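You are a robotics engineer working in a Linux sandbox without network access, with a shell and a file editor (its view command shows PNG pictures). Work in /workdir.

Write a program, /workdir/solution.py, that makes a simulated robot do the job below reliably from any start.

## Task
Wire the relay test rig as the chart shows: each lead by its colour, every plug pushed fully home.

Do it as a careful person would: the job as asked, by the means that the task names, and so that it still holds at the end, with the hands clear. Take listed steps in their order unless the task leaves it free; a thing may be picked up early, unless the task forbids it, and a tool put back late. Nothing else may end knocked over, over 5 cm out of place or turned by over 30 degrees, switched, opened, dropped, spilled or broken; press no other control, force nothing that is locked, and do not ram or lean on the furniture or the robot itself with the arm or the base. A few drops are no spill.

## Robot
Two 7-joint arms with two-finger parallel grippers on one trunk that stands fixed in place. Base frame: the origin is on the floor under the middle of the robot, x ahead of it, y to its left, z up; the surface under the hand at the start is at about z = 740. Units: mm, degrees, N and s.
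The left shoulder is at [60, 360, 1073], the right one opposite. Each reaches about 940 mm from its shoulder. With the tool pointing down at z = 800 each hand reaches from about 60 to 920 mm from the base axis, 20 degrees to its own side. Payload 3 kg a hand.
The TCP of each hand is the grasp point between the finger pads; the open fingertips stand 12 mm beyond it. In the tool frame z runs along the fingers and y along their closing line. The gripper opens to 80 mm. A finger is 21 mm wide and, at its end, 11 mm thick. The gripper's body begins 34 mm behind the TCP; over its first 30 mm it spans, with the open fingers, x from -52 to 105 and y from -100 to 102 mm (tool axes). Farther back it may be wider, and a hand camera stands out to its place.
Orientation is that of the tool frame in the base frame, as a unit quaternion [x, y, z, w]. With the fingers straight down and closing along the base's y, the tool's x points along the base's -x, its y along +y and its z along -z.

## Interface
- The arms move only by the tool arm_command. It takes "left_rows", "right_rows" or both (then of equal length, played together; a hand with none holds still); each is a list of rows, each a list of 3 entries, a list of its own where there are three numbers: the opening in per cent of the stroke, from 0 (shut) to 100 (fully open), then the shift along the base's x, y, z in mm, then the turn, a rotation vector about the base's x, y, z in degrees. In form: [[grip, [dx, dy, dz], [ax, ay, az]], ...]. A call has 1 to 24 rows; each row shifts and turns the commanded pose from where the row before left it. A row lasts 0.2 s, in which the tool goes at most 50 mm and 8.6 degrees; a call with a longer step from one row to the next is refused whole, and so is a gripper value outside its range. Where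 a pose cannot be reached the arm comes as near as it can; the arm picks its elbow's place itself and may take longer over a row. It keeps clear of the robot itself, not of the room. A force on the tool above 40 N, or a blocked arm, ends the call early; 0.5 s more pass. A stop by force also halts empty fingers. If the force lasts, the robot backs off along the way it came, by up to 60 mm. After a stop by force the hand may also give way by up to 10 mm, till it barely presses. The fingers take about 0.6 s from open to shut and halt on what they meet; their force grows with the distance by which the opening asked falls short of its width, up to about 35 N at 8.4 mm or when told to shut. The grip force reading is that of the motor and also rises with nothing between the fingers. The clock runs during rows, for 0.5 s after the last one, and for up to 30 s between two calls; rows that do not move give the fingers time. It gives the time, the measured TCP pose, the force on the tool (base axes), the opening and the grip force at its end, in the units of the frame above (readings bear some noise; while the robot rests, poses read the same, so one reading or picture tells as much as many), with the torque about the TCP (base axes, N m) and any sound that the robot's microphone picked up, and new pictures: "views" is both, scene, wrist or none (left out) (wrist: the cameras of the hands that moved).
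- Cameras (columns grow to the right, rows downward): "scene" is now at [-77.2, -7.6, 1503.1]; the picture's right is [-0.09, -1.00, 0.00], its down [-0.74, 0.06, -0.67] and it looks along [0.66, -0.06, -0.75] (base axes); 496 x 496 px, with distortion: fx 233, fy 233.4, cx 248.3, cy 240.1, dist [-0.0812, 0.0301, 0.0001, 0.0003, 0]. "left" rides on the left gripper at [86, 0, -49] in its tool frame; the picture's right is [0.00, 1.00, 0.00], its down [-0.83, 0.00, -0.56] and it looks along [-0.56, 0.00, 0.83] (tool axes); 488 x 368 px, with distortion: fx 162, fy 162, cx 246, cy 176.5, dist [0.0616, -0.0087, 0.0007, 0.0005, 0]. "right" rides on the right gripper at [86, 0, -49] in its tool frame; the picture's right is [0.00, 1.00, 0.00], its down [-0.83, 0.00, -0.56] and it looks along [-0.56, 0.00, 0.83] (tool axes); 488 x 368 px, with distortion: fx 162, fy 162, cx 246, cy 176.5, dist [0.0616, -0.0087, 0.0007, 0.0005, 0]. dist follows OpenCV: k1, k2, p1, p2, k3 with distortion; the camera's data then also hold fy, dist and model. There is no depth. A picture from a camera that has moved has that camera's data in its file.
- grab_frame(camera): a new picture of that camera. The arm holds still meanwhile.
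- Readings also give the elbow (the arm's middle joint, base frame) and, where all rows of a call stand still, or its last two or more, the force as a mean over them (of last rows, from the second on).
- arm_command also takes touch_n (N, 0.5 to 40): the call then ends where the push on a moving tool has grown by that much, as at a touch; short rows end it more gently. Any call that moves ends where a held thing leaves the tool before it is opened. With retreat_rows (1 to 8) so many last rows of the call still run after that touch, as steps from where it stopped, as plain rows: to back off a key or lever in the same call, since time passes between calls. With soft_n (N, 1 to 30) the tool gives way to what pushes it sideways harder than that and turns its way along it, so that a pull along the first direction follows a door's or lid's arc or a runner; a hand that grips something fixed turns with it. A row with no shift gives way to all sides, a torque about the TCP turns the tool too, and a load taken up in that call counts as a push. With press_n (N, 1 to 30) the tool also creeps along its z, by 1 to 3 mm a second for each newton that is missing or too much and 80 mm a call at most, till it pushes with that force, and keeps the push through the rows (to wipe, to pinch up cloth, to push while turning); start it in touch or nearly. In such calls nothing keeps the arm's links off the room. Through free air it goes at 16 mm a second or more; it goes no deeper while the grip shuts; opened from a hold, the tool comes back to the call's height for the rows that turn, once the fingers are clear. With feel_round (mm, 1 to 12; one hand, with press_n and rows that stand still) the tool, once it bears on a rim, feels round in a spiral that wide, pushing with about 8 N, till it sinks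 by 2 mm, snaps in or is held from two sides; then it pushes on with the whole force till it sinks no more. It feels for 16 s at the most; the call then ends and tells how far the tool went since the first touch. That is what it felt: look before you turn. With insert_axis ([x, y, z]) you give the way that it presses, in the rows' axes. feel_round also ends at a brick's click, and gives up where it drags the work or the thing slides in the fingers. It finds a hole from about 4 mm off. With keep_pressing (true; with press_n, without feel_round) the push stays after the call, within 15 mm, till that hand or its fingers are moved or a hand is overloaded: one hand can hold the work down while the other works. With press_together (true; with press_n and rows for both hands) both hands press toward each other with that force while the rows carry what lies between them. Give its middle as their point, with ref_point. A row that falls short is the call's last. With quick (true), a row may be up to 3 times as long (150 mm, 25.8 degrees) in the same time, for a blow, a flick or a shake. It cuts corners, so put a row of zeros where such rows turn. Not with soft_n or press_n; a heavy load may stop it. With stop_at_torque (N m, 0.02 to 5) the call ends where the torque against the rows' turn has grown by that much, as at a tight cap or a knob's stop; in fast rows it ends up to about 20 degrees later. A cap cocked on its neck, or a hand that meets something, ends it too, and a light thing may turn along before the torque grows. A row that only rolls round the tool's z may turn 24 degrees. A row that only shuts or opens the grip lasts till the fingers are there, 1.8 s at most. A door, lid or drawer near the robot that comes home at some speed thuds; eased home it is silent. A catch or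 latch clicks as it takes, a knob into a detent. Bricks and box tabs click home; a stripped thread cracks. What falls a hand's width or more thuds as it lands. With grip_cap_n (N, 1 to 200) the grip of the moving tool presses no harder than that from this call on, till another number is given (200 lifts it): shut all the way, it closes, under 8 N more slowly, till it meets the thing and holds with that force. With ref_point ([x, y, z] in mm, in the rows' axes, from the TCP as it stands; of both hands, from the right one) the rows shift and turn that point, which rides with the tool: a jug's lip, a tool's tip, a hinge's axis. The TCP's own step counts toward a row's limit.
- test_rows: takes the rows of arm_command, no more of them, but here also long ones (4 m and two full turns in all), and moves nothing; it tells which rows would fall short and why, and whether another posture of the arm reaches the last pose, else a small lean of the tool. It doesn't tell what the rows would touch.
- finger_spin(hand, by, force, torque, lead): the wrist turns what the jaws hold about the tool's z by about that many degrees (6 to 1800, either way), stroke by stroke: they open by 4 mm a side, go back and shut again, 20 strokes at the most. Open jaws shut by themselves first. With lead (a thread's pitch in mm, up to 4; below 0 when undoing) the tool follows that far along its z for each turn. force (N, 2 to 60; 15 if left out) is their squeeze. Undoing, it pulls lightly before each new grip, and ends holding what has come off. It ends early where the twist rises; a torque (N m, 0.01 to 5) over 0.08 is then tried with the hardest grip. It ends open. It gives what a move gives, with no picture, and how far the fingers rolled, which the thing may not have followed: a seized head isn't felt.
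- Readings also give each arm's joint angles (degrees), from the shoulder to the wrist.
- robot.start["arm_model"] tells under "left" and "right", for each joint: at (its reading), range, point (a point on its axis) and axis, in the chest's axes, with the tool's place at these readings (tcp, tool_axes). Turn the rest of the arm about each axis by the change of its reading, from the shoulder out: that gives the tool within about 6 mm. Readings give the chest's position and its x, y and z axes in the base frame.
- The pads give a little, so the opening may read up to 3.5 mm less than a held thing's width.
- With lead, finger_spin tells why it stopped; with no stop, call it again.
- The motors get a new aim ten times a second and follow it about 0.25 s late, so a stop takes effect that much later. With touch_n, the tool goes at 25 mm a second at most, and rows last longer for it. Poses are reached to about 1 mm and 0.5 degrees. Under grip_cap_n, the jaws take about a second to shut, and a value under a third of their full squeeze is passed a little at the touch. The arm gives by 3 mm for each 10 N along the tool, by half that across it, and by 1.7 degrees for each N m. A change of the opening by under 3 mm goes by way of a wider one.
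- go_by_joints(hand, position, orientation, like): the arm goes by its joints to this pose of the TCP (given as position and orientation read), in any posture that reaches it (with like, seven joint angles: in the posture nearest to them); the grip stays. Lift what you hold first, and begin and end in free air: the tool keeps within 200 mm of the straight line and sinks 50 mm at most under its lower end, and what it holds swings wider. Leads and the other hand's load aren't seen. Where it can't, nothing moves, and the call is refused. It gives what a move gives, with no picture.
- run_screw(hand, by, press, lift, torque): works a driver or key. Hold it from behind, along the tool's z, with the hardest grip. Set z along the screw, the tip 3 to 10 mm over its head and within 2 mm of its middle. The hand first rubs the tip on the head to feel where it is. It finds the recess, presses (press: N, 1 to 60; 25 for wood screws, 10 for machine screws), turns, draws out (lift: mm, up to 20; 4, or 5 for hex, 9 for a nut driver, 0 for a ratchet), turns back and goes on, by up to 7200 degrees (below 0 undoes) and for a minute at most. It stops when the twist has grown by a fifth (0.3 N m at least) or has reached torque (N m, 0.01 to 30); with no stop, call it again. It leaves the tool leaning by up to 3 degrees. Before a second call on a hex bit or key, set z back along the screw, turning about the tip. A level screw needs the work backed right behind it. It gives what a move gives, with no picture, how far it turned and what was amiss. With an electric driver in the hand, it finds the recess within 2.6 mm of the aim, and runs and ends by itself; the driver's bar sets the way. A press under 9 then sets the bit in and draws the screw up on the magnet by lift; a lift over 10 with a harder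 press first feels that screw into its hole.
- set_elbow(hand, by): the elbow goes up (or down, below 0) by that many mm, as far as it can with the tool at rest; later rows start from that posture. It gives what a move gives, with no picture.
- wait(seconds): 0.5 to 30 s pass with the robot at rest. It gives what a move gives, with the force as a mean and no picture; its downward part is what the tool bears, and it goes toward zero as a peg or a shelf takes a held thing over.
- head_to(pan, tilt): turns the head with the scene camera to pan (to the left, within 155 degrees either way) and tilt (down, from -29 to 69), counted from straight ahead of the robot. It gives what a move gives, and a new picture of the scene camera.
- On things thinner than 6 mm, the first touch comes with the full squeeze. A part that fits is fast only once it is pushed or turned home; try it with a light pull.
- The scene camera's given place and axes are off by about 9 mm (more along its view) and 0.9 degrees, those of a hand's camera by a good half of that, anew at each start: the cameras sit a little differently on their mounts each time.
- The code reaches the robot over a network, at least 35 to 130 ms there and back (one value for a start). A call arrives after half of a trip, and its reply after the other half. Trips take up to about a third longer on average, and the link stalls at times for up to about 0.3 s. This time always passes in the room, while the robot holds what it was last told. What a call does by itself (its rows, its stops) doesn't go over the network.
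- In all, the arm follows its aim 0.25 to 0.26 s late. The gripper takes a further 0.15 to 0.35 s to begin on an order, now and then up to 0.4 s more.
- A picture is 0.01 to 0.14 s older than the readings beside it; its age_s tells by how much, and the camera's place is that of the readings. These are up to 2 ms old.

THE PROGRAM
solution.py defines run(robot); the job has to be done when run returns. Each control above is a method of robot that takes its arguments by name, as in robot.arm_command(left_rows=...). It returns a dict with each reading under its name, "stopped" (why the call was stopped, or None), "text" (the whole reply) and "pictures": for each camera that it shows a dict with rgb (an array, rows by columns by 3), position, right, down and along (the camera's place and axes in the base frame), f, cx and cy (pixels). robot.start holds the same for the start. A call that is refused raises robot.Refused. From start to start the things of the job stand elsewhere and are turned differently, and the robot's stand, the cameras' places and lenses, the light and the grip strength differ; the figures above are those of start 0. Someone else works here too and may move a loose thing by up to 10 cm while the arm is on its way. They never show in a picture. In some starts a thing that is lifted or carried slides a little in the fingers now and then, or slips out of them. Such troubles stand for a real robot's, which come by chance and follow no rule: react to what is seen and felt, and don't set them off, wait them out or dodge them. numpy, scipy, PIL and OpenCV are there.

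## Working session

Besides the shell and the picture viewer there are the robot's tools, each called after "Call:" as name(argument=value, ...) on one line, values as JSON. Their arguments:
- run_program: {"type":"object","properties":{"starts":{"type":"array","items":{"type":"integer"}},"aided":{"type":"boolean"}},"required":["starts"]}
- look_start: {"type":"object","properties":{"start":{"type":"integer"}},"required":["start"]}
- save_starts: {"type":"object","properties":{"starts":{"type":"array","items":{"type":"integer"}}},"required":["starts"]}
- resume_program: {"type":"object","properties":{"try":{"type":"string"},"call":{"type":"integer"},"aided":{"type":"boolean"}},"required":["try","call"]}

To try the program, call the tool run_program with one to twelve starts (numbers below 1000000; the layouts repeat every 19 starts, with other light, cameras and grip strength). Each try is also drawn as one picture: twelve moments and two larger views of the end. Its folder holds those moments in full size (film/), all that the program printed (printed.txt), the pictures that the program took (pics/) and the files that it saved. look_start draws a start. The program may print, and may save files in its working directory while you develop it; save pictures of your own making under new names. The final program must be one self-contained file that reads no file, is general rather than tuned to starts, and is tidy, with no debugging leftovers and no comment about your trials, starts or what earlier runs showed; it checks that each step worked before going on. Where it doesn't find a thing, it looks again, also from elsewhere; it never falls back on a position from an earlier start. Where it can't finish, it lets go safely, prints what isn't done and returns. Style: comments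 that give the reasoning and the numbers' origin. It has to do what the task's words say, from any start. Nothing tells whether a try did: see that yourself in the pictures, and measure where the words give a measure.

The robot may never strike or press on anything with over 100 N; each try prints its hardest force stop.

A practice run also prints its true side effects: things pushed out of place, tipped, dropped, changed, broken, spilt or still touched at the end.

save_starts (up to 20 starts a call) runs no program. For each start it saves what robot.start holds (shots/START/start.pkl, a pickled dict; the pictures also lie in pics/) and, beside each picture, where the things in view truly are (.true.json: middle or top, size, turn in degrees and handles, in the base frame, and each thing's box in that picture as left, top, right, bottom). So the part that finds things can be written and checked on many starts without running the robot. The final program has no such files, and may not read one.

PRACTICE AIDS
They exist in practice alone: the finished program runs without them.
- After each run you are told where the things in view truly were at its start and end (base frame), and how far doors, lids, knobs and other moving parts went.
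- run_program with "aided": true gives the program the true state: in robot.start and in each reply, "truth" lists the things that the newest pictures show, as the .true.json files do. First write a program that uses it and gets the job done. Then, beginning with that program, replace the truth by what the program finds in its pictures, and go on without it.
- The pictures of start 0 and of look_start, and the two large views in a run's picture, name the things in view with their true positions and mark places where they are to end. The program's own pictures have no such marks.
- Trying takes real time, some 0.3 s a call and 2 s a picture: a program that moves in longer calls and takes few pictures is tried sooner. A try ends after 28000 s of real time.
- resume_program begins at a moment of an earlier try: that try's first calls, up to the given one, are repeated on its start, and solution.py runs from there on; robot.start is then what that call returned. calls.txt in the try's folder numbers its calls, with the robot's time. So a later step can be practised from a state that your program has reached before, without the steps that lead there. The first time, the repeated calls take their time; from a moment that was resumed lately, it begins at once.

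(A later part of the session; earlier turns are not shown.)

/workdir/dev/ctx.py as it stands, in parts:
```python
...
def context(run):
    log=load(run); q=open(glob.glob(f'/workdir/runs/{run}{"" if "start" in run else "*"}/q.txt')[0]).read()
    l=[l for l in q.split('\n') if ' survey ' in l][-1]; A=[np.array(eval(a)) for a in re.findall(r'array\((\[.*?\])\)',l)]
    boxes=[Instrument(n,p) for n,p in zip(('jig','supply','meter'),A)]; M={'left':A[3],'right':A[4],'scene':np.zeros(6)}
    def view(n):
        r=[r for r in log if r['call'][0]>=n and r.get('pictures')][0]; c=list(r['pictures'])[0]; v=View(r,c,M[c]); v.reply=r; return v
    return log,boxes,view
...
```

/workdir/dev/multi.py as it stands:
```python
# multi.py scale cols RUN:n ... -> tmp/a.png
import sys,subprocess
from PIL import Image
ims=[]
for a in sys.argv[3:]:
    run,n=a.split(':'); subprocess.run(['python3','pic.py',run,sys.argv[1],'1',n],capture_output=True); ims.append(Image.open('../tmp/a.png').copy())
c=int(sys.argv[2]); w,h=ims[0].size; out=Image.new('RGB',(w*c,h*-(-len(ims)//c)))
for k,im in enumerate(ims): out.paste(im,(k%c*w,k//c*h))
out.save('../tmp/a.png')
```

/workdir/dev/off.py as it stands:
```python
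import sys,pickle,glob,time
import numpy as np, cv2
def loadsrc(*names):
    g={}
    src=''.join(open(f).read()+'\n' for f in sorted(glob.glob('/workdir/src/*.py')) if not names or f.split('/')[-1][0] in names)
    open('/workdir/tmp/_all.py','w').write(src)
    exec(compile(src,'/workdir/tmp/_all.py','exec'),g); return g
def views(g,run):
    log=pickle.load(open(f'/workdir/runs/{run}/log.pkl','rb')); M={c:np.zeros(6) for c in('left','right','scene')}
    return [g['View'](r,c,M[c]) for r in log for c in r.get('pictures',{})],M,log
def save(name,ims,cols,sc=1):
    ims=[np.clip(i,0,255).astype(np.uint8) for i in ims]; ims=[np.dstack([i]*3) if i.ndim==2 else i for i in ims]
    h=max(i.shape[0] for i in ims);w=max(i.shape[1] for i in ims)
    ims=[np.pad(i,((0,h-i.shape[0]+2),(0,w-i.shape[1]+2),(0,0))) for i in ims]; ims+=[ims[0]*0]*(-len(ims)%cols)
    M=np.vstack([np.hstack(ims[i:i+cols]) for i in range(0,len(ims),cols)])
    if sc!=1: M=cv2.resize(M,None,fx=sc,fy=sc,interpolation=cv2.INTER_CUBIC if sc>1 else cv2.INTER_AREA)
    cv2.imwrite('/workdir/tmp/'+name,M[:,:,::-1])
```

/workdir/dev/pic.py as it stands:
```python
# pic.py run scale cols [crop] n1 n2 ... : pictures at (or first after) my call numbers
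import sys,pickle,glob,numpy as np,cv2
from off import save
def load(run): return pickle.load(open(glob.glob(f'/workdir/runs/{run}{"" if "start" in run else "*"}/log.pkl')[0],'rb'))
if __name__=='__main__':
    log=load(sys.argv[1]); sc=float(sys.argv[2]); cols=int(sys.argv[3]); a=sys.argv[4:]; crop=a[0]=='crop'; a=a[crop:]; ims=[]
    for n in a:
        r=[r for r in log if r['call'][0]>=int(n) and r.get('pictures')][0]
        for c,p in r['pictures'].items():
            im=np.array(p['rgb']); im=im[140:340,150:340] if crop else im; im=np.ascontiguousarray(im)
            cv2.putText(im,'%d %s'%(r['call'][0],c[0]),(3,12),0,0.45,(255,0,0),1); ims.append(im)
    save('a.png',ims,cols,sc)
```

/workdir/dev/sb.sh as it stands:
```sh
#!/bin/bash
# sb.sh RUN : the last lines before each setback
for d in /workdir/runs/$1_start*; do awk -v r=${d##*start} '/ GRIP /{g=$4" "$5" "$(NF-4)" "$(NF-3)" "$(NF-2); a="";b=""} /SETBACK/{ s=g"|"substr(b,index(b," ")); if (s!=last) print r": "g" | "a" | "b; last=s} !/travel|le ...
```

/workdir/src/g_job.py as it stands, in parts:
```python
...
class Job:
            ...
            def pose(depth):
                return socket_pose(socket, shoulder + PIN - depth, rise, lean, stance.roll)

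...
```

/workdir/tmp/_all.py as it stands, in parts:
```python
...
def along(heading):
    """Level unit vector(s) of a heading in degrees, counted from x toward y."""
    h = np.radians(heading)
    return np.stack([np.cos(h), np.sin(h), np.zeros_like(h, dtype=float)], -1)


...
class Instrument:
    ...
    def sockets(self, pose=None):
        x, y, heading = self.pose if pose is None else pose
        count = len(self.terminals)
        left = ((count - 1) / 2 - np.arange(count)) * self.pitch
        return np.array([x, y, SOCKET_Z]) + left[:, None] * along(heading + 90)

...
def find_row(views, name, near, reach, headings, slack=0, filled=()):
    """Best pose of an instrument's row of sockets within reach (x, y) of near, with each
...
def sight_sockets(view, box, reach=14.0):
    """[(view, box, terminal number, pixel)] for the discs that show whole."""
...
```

```bash
cd /workdir; dev/q 033_start245 0 70 'hidden|ranked' 170 | head -40; for d in runs/033_start*; do grep ' survey ' $d/q.txt | cut -c1-24; done | paste -s; grep -c refused runs/033_start*/q.txt | cut -d: -f2 | paste -s
```

```text
[2] jump [ 460. 710. 1080.] 80.0 [ -7.1 -9.1 -23.3 133. -58.4 54.8 -75.2] 0.1 0.8
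[2] leg 1 0.1 [ 459.6 708.8 1081.6] [ -7.1 -9.1 -23.3 133. -58.4 54.8 -75.2]
[9] jump [ 460. -710. 1080.] -80.0 [-12. -8.7 -19. 133.1 -58. 53.4 -75.6] 0.1 0.8
[9] leg 1 0.1 [ 459.7 -711.6 1080.9] [-12. -8.7 -19. 133.1 -58. 53.4 -75.6]
[14] travel -0.1 [ 384. -380. 900.] -75
[20] leg 1 -0.1 [ 422.6 -545. 989.3] [-139.6 38.7 125.2 159. -87.6 68.4 -58.8]
[23] leg 1 -0.3 [ 413.6 -511.9 970. ] [-127.9 47. 118.8 161.9 -91. 79.3 -53.6]
[23] leg 10 0.1 [ 413.5 -512.2 970.4] [-127.9 47. 118.8 161.9 -91. 79.3 -53.6]
[33] travel -0.1 [ 384. -140. 900.] 20
[38] leg 1 0.0 [ 383.9 -139.8 899.9] [-60.9 22. 106.1 158. -88.4 61.5 -38.7]
[41] leg 1 -0.0 [ 384.9 -140.7 899.7] [-84. 12.9 126.2 160.2 -91.6 46.7 -40.9]
[44] leg 4 -0.1 [ 384. -140.2 899.8] [-92.9 12.9 132.5 161.6 -98.8 41.4 -42.7]
[47] jump [ 460. -710. 1080.] -80.0 [ -94.9 15.7 122.6 161.1 -138.4 24. -42.4] -0.1 0.8
[48] leg 1 0.0 [ 384.6 -139.5 900.8] [-101. 13.2 129.6 160.5 -140. 22.1 -38.5]
[51] leg 1 -0.1 [ 383.9 -139.8 905.1] [-102.9 14.8 132.9 162.1 -127. 26.2 -44. ]
[54] leg 7 -0.2 [ 383.8 -140.2 909.2] [-104.7 15.5 137.5 163. -115.8 30.7 -46.4]
[54] jump [ 460. -710. 1080.] -115.0 [-104.7 15.5 137.5 163. -115.8 30.7 -46.4] -0.1 1.0
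[55] leg 1 -0.2 [ 383.8 -139.9 909.4] [-104.7 15.5 137.5 163. -115.8 30.7 -46.4]
[55] jump [ 460. -710. 1080.] -150.0 [-104.7 15.5 137.5 163. -115.8 30.7 -46.4] -0.1 1.0
[56] leg 1 -0.2 [ 383.8 -139.9 909.3] [-104.7 15.5 137.5 163. -115.8 30.7 -46.4]
[56] travel -0.1 [ 460. -710. 1080.] -80.0
[57] leg 1 -0.5 [ 383.8 -139.9 909.3] [-104.7 15.5 137.5 163. -115.8 30.7 -46.4]
[57] jump [ 460. -710. 1080.] -80.0 [-104.7 15.5 137.5 163. -115.8 30.7 -46.4] -0.1 0.8
[58] leg 1 -0.2 [ 383.8 -139.9 909.3] [-104.7 15.5 137.5 163. -115.8 30.7 -46.4]
[58] jump [ 460. -710. 1080.] -115.0 [-104.7 15.5 137.5 163. -115.8 30.7 -46.4] -0.1 1.0
[59] leg 1 -0.2 [ 383.8 -139.9 909.3] [-104.7 15.5 137.5 163. -115.8 30.7 -46.4]
[59] jump [ 460. -710. 1080.] -150.0 [-104.7 15.5 137.5 163. -115.8 30.7 -46.4] -0.1 1.0
[60] leg 1 -0.2 [ 383.8 -139.9 909.3] [-104.7 15.5 137.5 163. -115.8 30.7 -46.4]
[60] travel -0.1 [ 460. -710. 1080.] -80.0
[61] leg 1 -0.5 [ 383.8 -139.9 909.3] [-104.7 15.5 137.5 163. -115.8 30.7 -46.4]
[61] jump [ 460. -710. 1080.] -80.0 [-104.7 15.5 137.5 163. -115.8 30.7 -46.4] -0.1 0.8
[62] leg 1 -0.2 [ 383.8 -139.9 909.3] [-104.7 15.5 137.5 163. -115.8 30.7 -46.4]
[62] jump [ 460. -710. 1080.] -115.0 [-104.7 15.5 137.5 163. -115.8 30.7 -46.4] -0.1 1.0
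[63] leg 1 -0.2 [ 383.8 -139.9 909.3] [-104.7 15.5 137.5 163. -115.8 30.7 -46.4]
[63] jump [ 460. -710. 1080.] -150.0 [-104.7 15.5 137.5 163. -115.8 30.7 -46.4] -0.1 1.0
[64] leg 1 -0.2 [ 383.8 -139.9 909.3] [-104.7 15.5 137.5 163. -115.8 30.7 -46.4]
[64] travel -0.1 [ 460. -710. 1080.] -80.0
[65] leg 1 -0.5 [ 383.8 -139.9 909.3] [-104.7 15.5 137.5 163. -115.8 30.7 -46.4]
[65] jump [ 460. -710. 1080.] -80.0 [-104.7 15.5 137.5 163. -115.8 30.7 -46.4] -0.1 0.8
[66] leg 1 -0.2 [ 383.8 -139.9 909.3] [-104.7 15.5 137.5 163. -115.8 30.7 -46.4]
[44] survey 50 median 0.	[45] survey 30 median 0.	[44] survey 51 median 0.	[44] survey 51 median 0.	[69] survey 45 median 0.	[53] survey 52 median 0.	[44] survey 45 median 0.	[69] survey 23 median 0.
0	0	0	0	0	0	0	0
```

```bash
cd /workdir; dev/sb.sh 033 190; dev/q 033_start245 425 445 'hidden|ranked|leg' 150; cd dev; python3 lands.py 033 | sed -E 's/\. ?/ /g; s/ +/ /g' | awk '{n=gsub(/ f \|/,"");print n; last=$0} END{print last}' | paste -s; grep -h -c 'GRIP fetch' ../runs/033_start*/q.txt | paste -s
```

```text
228: fetch black left 70 44 | [315] carried False [-49.1 36.9 79.4 155.5 -96.2 77.4 -24.7] 23.1 | [315] way fetch black left [4.7] (([394.1, 213.3, 756.7]), 50.0, 44.0)
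228: plug blue right 0 44 | | [386] sighted [(([ 519. , -443.5,]), -173, 1.2)] 2.7
245: plug yellow right 0 44 | [431] held 30.0 13.0 | [431] way fetch yellow right [4.5] (([ 429. , -171.9, 756.7]), 0.0, 44.0)
[430] carried True [ -50.7 24.3 73.3 157.3 -133. 44.4 -40.2] 13.0
[431] held 30.0 13.0 ('true', [453.0, -177.0, 826.0], ([29.7, -0.2, -9.2]), 91)
[431] way fetch yellow right [4.5] (([ 429. , -171.9, 756.7]), 0.0, 44.0)
[437] SETBACK
1	0	0	0	1	0	0	1	0	[ 15 -27 69 ] [ 7 11 12 ]
3	1	2	1	3	2	1	2
```

```bash
cd /workdir/dev; ./q 033_start228 300 322 'hidden|ranked' 170; cat > t30.py <<'EOF'
from ctx import *
log,boxes,view=context('033_start245'); v=view(431); b=boxes[0]
print(v.tcp,v.pose()[0],find_row([v],'jig',b.pose[:2],14.0,b.heading+np.array([0,-3.,3.])),b.pose,[s[2] for s in sight_sockets(v,b)])
for c in b.sockets(): s=c-v.pose()[0]; print('%.2f'%(s@along(b.heading)/np.linalg.norm(s)),end=' ')
EOF
python3 t30.py; python3 multi.py 1.1 2 033_start245:431
```

```text
[304] sighted [(([488.2, 315.4, 746. ]), 115, 1.1)] 1.5
[307] sighted [(([488.9, 313.6, 746. ]), 115, 1.2)] 1.5
[307] way fetch black left [4.9] (([394.1, 213.3, 756.7]), 50.0, 44.0)
[311] down [ 2.8 -0.1 1.2] [ 0.1 0.1 -0.1]
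[312] shut 34.5 24.6 [0.5 0. 0.6] [ 2.6 -0.1 1.2]
[315] ! arm_command stopped in row 11 (left hand): the held thing left the tool; the commanded pose is now the measured one []
[315] carried False [-49.1 36.9 79.4 155.5 -96.2 77.4 -24.7] 23.1
[315] way fetch black left [4.7] (([394.1, 213.3, 756.7]), 50.0, 44.0)
[318] SETBACK
[ 431.3 -176.9  835.2] [ 460.9  -174.68  936.11] (array([ 518.77, -118.2 ,    0.4 ]), array([ 1.  ,  1.  ,  1.  ,  0.26,  0.17, -0.29], dtype=float32)) [ 520.7 -116.2    0.4] [1, 2]
0.27 0.31 0.34 0.37 0.39 0.37 
```

```bash
cd /workdir; wc -l src/*.py; cat src/a_base.py src/b_rig.py
```

```text
  146 src/a_base.py
  164 src/b_rig.py
   38 src/c_chart.py
  233 src/d_leads.py
  174 src/e_0chain.py
  217 src/e_arm.py
   50 src/f_hand.py
  691 src/g_job.py
 1713 total
from collections import namedtuple
from itertools import chain as chained, islice

import cv2
import numpy as np
from scipy.ndimage import map_coordinates
from scipy.optimize import least_squares
from scipy.sparse import coo_matrix
from scipy.sparse.csgraph import dijkstra
from scipy.spatial import cKDTree
from scipy.spatial.transform import Rotation

# ---------------------------------------------------------------------------
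# Sizes of the equipment (mm), measured on it with the hand cameras.
# ---------------------------------------------------------------------------
TABLE = 740.0
SOCKET_Z = TABLE + 52.0      # all sockets sit in one row at this height
DISC = 10.5                  # radius of the coloured disc round a socket's hole
# Per instrument: width, depth, height, socket pitch, and its terminals from
# left to right with their disc colours. The chart lists them in this order.
INSTRUMENTS = {
    'supply': (150, 190, 125, 45.0, (('EARTH', 'green'), ('MINUS', 'black'), ('PLUS', 'red'))),
    'jig': (250, 160, 100, 40.0, (('EARTH', 'green'), ('A1', 'grey'), ('A2', 'grey'),
                                  ('NC', 'grey'), ('COM', 'grey'), ('NO', 'grey'))),
    'meter': (160, 190, 125, 45.0, (('GUARD', 'grey'), ('LO', 'grey'), ('HI', 'grey'))),
}
# A plug, from the shoulder where the pin leaves its six-sided body.
PIN, BODY, BOOT, PLUG_RADIUS = 18.0, 34.0, 8.0, 6.0
CABLE = 410.0
COLOURS = ('green', 'black', 'red', 'yellow', 'blue')
UP = np.array([0.0, 0.0, 1.0])


def along(heading):
    """Level unit vector(s) of a heading in degrees, counted from x toward y."""
    h = np.radians(heading)
    return np.stack([np.cos(h), np.sin(h), np.zeros_like(h, dtype=float)], -1)


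def wrap(angle):
    return (angle + 180.0) % 360.0 - 180.0


def at_height(point, z):
    return np.array([point[0], point[1], z], float)


def rolled_up(heading, roll):
    """The vertical after a roll about the heading; above 0 it lifts the left side."""
    return UP * np.cos(np.radians(roll)) - along(heading + 90) * np.sin(np.radians(roll))


def tool_axes(heading, lean, roll):
    """Fingers tipped by lean from straight down toward the heading, with the
    camera on that side, so that it looks down on what they hold."""
    a, up, t = along(heading), rolled_up(heading, roll), np.radians(lean)
    x, z = a * np.cos(t) + up * np.sin(t), a * np.sin(t) - up * np.cos(t)
    return np.stack([x, np.cross(z, x), z], 1)


# ---------------------------------------------------------------------------
# Pictures
# ---------------------------------------------------------------------------
class View:
    """A picture with its camera. mount is the camera's error on its bracket
    (shift in mm and turn in degrees, camera axes); it is shared between the
    views of one camera, so all of them profit when it is refined."""

    def __init__(self, reply, camera, mount):
        pic = reply['pictures'][camera]
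        self.camera, self.mount = camera, mount
        self.rgb = np.asarray(pic['rgb'], np.float32)
        self.given = np.array(pic['position'], float), np.array([pic['right'], pic['down'], pic['along']], float)
        self.focal = np.array([pic['f'], pic.get('fy', pic['f'])], float)
        self.centre = np.array([pic['cx'], pic['cy']], float)
        self.dist = np.array(pic.get('dist', [0.0] * 5), float)
        self.free = np.ones(self.rgb.shape[:2], np.uint8)
        if camera != 'scene':
            self.tcp = np.array(reply[camera + '_position'], float)
            self.axes = Rotation.from_quat(reply[camera + '_orientation']).as_matrix()
            self.opening = reply[camera + '_grip_width']
            self.mask_fingers()

    def pose(self, mount=None):
        m = self.mount if mount is None else mount
        place, axes = self.given
        return place + m[:3] @ axes, Rotation.from_rotvec(m[3:], degrees=True).as_matrix().T @ axes

    def project(self, points, mount=None):
        """Pixels of points; far outside the picture for those out of view."""
        place, axes = self.pose(mount)
        c = (np.asarray(points, float) - place) @ axes.T
        depth = np.maximum(c[..., 2], 1e-3)
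        x, y = c[..., 0] / depth, c[..., 1] / depth
        r2 = np.minimum(x * x + y * y, 5.0)     # the lens model folds back farther out
        k1, k2, p1, p2, k3 = self.dist
        gain = 1 + r2 * (k1 + r2 * (k2 + r2 * k3))
        x, y = np.clip(x, -3, 3), np.clip(y, -3, 3)
        u = x * gain + 2 * p1 * x * y + p2 * (r2 + 2 * x * x)
        v = y * gain + p1 * (r2 + 2 * y * y) + 2 * p2 * x * y
        uv = np.stack([u, v], -1) * self.focal + self.centre
        uv[c[..., 2] < 1.0] = -1000.0
        return uv

    def sample(self, points):
        """Colours at points, and whether each is in view and not behind a finger."""
        uv = self.project(points).astype(np.float32)
        shape = uv.shape[:-1]
        uv = uv.reshape(-1, 2)
        count = len(uv)
        uv = np.pad(uv, ((0, -count % 512), (0, 0))).reshape(-1, 512, 2)
        rgb = cv2.remap(self.rgb, uv, None, cv2.INTER_CUBIC, borderMode=cv2.BORDER_REPLICATE)
        seen = cv2.remap(self.free, uv, None, cv2.INTER_NEAREST)
        return (np.maximum(rgb.reshape(-1, 3)[:count], 1.0).reshape(*shape, 3),
                seen.ravel()[:count].reshape(shape) > 0)

    def mask_fingers(self):
        """Blank the fingers: outlines (half width, from and to beyond the
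        opening, z) of tip and shank in the tool frame, with a rim to spare."""
        sections = ((11, -1, 12, 13), (12, -1, 15, -9), (13, 9, 27, -24), (15, 12, 38, -38))
        self.free[:] = 1
        for side in (-1, 1):
            for pair in zip(sections, sections[1:]):
                corners = [[sx * w, side * (self.opening / 2 + y), z]
                           for w, y0, y1, z in pair for y in (y0, y1) for sx in (-1, 1)]
                uv = self.project(self.tcp + np.array(corners) @ self.axes.T)
                cv2.fillConvexPoly(self.free, cv2.convexHull(uv.round().astype(np.int32)), 0)
        palm = self.project([self.tcp + self.axes @ (32, 0, -37)])[0, 1]      # its edge shows across the picture's foot
        self.free[max(int(palm), 0):] = 0
        self.free = cv2.erode(self.free, np.ones((5, 5), np.uint8), borderValue=0)


def colour_shares(ratio):
    """Per lead colour, how much of each pixel it covers (0 to 1). ratio is the
    picture divided by its pale background, which takes out cast and shade."""
    top = ratio.max(-1)
    chroma = top - ratio.min(-1)
    r, g, b = np.moveaxis(ratio, -1, 0)
    hue = np.degrees(np.arctan2(np.sqrt(3) * (g - b), 2 * r - g - b))
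    coloured = np.clip((chroma - 0.05) / 0.08, 0, 1)
    # Per colour: its hue, how far that strays, and the saturation of a pixel half covered by it.
    shares = {colour: coloured * (np.abs(wrap(hue - middle)) < width) * np.clip(0.5 + (chroma / top - half) / 0.26, 0, 1)
              for colour, middle, width, half in (('red', -3, 25, 0.35), ('yellow', 47, 25, 0.40),
                                                  ('green', 130, 42, 0.24), ('blue', 222, 35, 0.32))}
    shares['black'] = np.clip((0.70 - top) / 0.22, 0, 1) * np.clip(1 - 1.5 * coloured * (chroma / top - 0.15) / 0.25, 0, 1)
    return shares

# ---------------------------------------------------------------------------
# The instruments and their sockets
# ---------------------------------------------------------------------------
class Instrument:
    """pose is x, y of the front panel's middle and the heading into the panel."""

    def __init__(self, name, pose):
        self.name, self.pose = name, np.array(pose, float)
        self.width, self.depth, self.height, self.pitch, self.terminals = INSTRUMENTS[name]
        self.filled = {}     # terminal number: colour of the plug in it

    @property
    def heading(self):
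        return self.pose[2]

    def sockets(self, pose=None):
        x, y, heading = self.pose if pose is None else pose
        count = len(self.terminals)
        left = ((count - 1) / 2 - np.arange(count)) * self.pitch
        return np.array([x, y, SOCKET_Z]) + left[:, None] * along(heading + 90)

    def local(self, points):
        """Points as (into the panel, to the left, above the table)."""
        axes = np.stack([along(self.heading), along(self.heading + 90), UP], 1)
        return (points - at_height(self.pose, TABLE)) @ axes

    def distance(self, points):
        c = self.local(points)
        out = np.stack([np.abs(c[..., 0] - self.depth / 2) - self.depth / 2,
                        np.abs(c[..., 1]) - self.width / 2, c[..., 2] - self.height], -1)
        return np.linalg.norm(np.maximum(out, 0), axis=-1) + np.minimum(out.max(-1), 0)

    def hides(self, eye, points, spare=0.0):
        """Whether the case, grown by spare, lies between the eye and the points."""
        a = self.local(eye)
        d = self.local(points) - a
        d[np.abs(d) < 1e-6] = 1e-6
        t0 = (np.array([-spare, -self.width / 2 - spare, -50]) - a) / d
        t1 = (np.array([self.depth + spare, self.width / 2 + spare, self.height + spare]) - a) / d
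        enter, leave = np.minimum(t0, t1).max(-1), np.maximum(t0, t1).min(-1)
        return (enter < leave) & (enter < 1) & (leave > 0)


def rough_jig(view):
    """Middle of the jig's front panel to about 25 mm, from the head camera:
    the green circuit board on the pale blue lid. None if there is none."""
    step, lid = 4.0, TABLE + INSTRUMENTS['jig'][2]
    x, y = np.meshgrid(np.arange(350, 1150, step), np.arange(-600, 600, step), indexing='ij')
    rgb, seen = view.sample(np.stack([x, y, np.full_like(x, lid)], -1))
    middle = seen & (x < 870) & (np.abs(y) < 400)
    if not middle.any():
        return None
    r, g, b = np.moveaxis(rgb / np.median(rgb[middle], 0), -1, 0)
    green = np.clip((g - np.maximum(r, b)) / 0.12, 0, 1) * seen
    blue = np.clip((b - r) / 0.15, 0, 1) * (b > g) * seen
    score = cv2.blur(green, (25, 19)) * cv2.blur(blue, (61, 39))     # board 100 x 76, lid 244 x 156
    best = np.unravel_index(score.argmax(), score.shape)
    if score[best] < 0.04:
        return None
    return np.array([x[best] - INSTRUMENTS['jig'][1] / 2, y[best]])


def disc_evidence(view, centres, heading):
    """How much each point looks like the middle of a socket's disc (-0.5 to 1,
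    0 where unseen), per disc colour. Every disc is darker than the panel round
    it in red or in green, all the way round; lettering isn't."""
    turn = np.arange(8) * np.pi / 4
    ring = np.cos(turn)[:, None] * along(heading + 90) + np.sin(turn)[:, None] * UP
    outside = 1.35 * DISC * ring - 1.2 * UP      # the lettering begins 15 mm over a disc's middle
    rgb, seen = view.sample(centres[..., None, :] + np.concatenate([0.6 * DISC * ring, outside]))
    level = np.log(rgb[..., :2].min(-1))
    rise = np.sort(level[..., 8:] - level[..., :8], -1)
    score = np.clip((rise[..., 0] + rise[..., 1]) / 0.3, -0.5, 1)
    r, g, b = np.moveaxis(np.log(rgb[..., :8, :].mean(-2) / rgb[..., 8:, :].mean(-2)), -1, 0)
    fits = {'green': g - r > 0.25, 'red': r - g > 0.35}
    plain = ~fits['green'] & ~fits['red']
    fits.update(black=plain & (g < -0.55), grey=plain & (g > -0.75))
    return {colour: np.where(fit, score, np.minimum(score, 0)) * seen.all(-1) for colour, fit in fits.items()}


def find_row(views, name, near, reach, headings, slack=0, filled=()):
    """Best pose of an instrument's row of sockets within reach (x, y) of near, with each
    disc's evidence. slack (grid steps) lets the views disagree; filled sockets don't count."""
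    step, row = 2.0, Instrument(name, (0, 0, 0))
    rim = np.max([np.abs(row.sockets((0, 0, h))[0, :2]) for h in headings], 0) + 2 * step
    xs, ys = (np.arange(-r, r + step, step) + c for c, r in zip(near, reach + rim))
    grid = np.stack(np.meshgrid(xs, ys, [SOCKET_Z], indexing='ij'), -1)[:, :, 0]
    maps = {}
    for view in views:
        for colour, score in disc_evidence(view, grid, float(np.mean(headings))).items():
            score = cv2.dilate(score.astype(np.float32), np.ones((2 * slack + 1,) * 2, np.uint8))
            maps[colour] = maps.get(colour, 0) + score
    i, j = (rim / step).astype(int)
    best = None
    for heading in headings:
        offsets = (row.sockets((0, 0, heading))[:, :2] / step).round().astype(int)
        parts = np.array([maps[colour][i + di:len(xs) - i + di, j + dj:len(ys) - j + dj]
                          for (di, dj), (_, colour) in zip(offsets, row.terminals)])
        parts[list(filled)] = 0
        total = cv2.blur(np.minimum(parts, 1 + 0.3 * parts).sum(0), (3, 3))
        a, b = np.unravel_index(total.argmax(), total.shape)
        if best is None or total[a, b] > best[0]:
            best = total[a, b], np.array([xs[i + a], ys[j + b], heading]), parts[:, a, b]
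    return best[1:]


def sight_sockets(view, box, reach=14.0):
    """[(view, box, terminal number, pixel)] for the discs that show whole."""
    eye = view.pose()[0]
    pose, evidence = find_row([view], box.name, box.pose[:2], reach, box.heading + np.array([0.0, -3.0, 3.0]), filled=box.filled)
    across, up = np.meshgrid(*[np.arange(-16, 16.1, 0.5)] * 2)
    left, found = along(pose[2] + 90), []
    for k, centre in enumerate(box.sockets(pose)):
        sight = centre - eye
        if evidence[k] < 0.5 or sight @ along(pose[2]) < 0.3 * np.linalg.norm(sight):
            continue
        for _ in range(3):
            rgb, seen = view.sample(centre + across[..., None] * left + up[..., None] * UP)
            level, radius = rgb[..., :2].min(-1), np.hypot(across, up)
            panel = np.median(level[(radius > DISC + 2) & (radius < DISC + 4.5)])
            disc = np.median(level[(radius > 5) & (radius < DISC - 2)])
            share = np.clip(((panel - level) / max(panel - disc, 1.0) - 0.25) * 2, 0, 1)
            share[radius < 5] = 1.0     # the metal collar and the hole
            share[radius > DISC + 3] = 0.0
            shift = np.array([(share * across).sum(), (share * up).sum()]) / share.sum()
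            centre = centre + shift[0] * left + shift[1] * UP
        area = share.sum() * 0.25 / (np.pi * DISC ** 2)
        if seen[radius < DISC + 3].all() and 0.75 < area < 1.3 and np.hypot(*shift) < 0.5:
            found.append((view, box, k, view.project(centre[None])[0]))
    return found


def adjust(sightings, boxes, mounts):
    """Fit the instruments' poses and the hand cameras' mounts to the sighted
    discs, in place. A mount is known to about 4 mm (8 along the view) and 0.6
    degrees, a disc's middle to 0.3 pixels. Returns each sighting's miss in pixels."""
    start = np.concatenate([box.pose for box in boxes] + list(mounts.values()))
    count = 3 * len(boxes)
    spread = np.concatenate([np.tile([30.0, 30.0, 10.0], len(boxes)), np.tile([4.0, 4.0, 8.0, 0.6, 0.6, 0.6], len(mounts))])
    prior = np.concatenate([start[:count], np.zeros(6 * len(mounts))])
    groups = {}
    for n, (view, box, k, pixel) in enumerate(sightings):
        groups.setdefault((view, box), []).append(n)
    number = np.array([s[2] for s in sightings])
    pixels = np.array([s[3] for s in sightings])

    def misses(values):
        pose = dict(zip(boxes, values[:count].reshape(-1, 3)))
        mount = dict(zip(mounts, values[count:].reshape(-1, 6)))
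        out = np.zeros((len(sightings), 2))
        for (view, box), ns in groups.items():
            out[ns] = view.project(box.sockets(pose[box])[number[ns]], mount.get(view.camera)) - pixels[ns]
        return out

    fit = start
    for loss in ('soft_l1', 'cauchy'):
        fit = least_squares(lambda v: np.concatenate([misses(v).ravel() / 0.3, (v - prior) / spread]),
                            fit, loss=loss, f_scale=2.5, x_scale=spread).x
    for box, pose in zip(boxes, fit[:count].reshape(-1, 3)):
        box.pose = pose
    for mount, values in zip(mounts.values(), fit[count:].reshape(-1, 6)):
        mount[:] = values
    return np.linalg.norm(misses(fit), axis=1)
```

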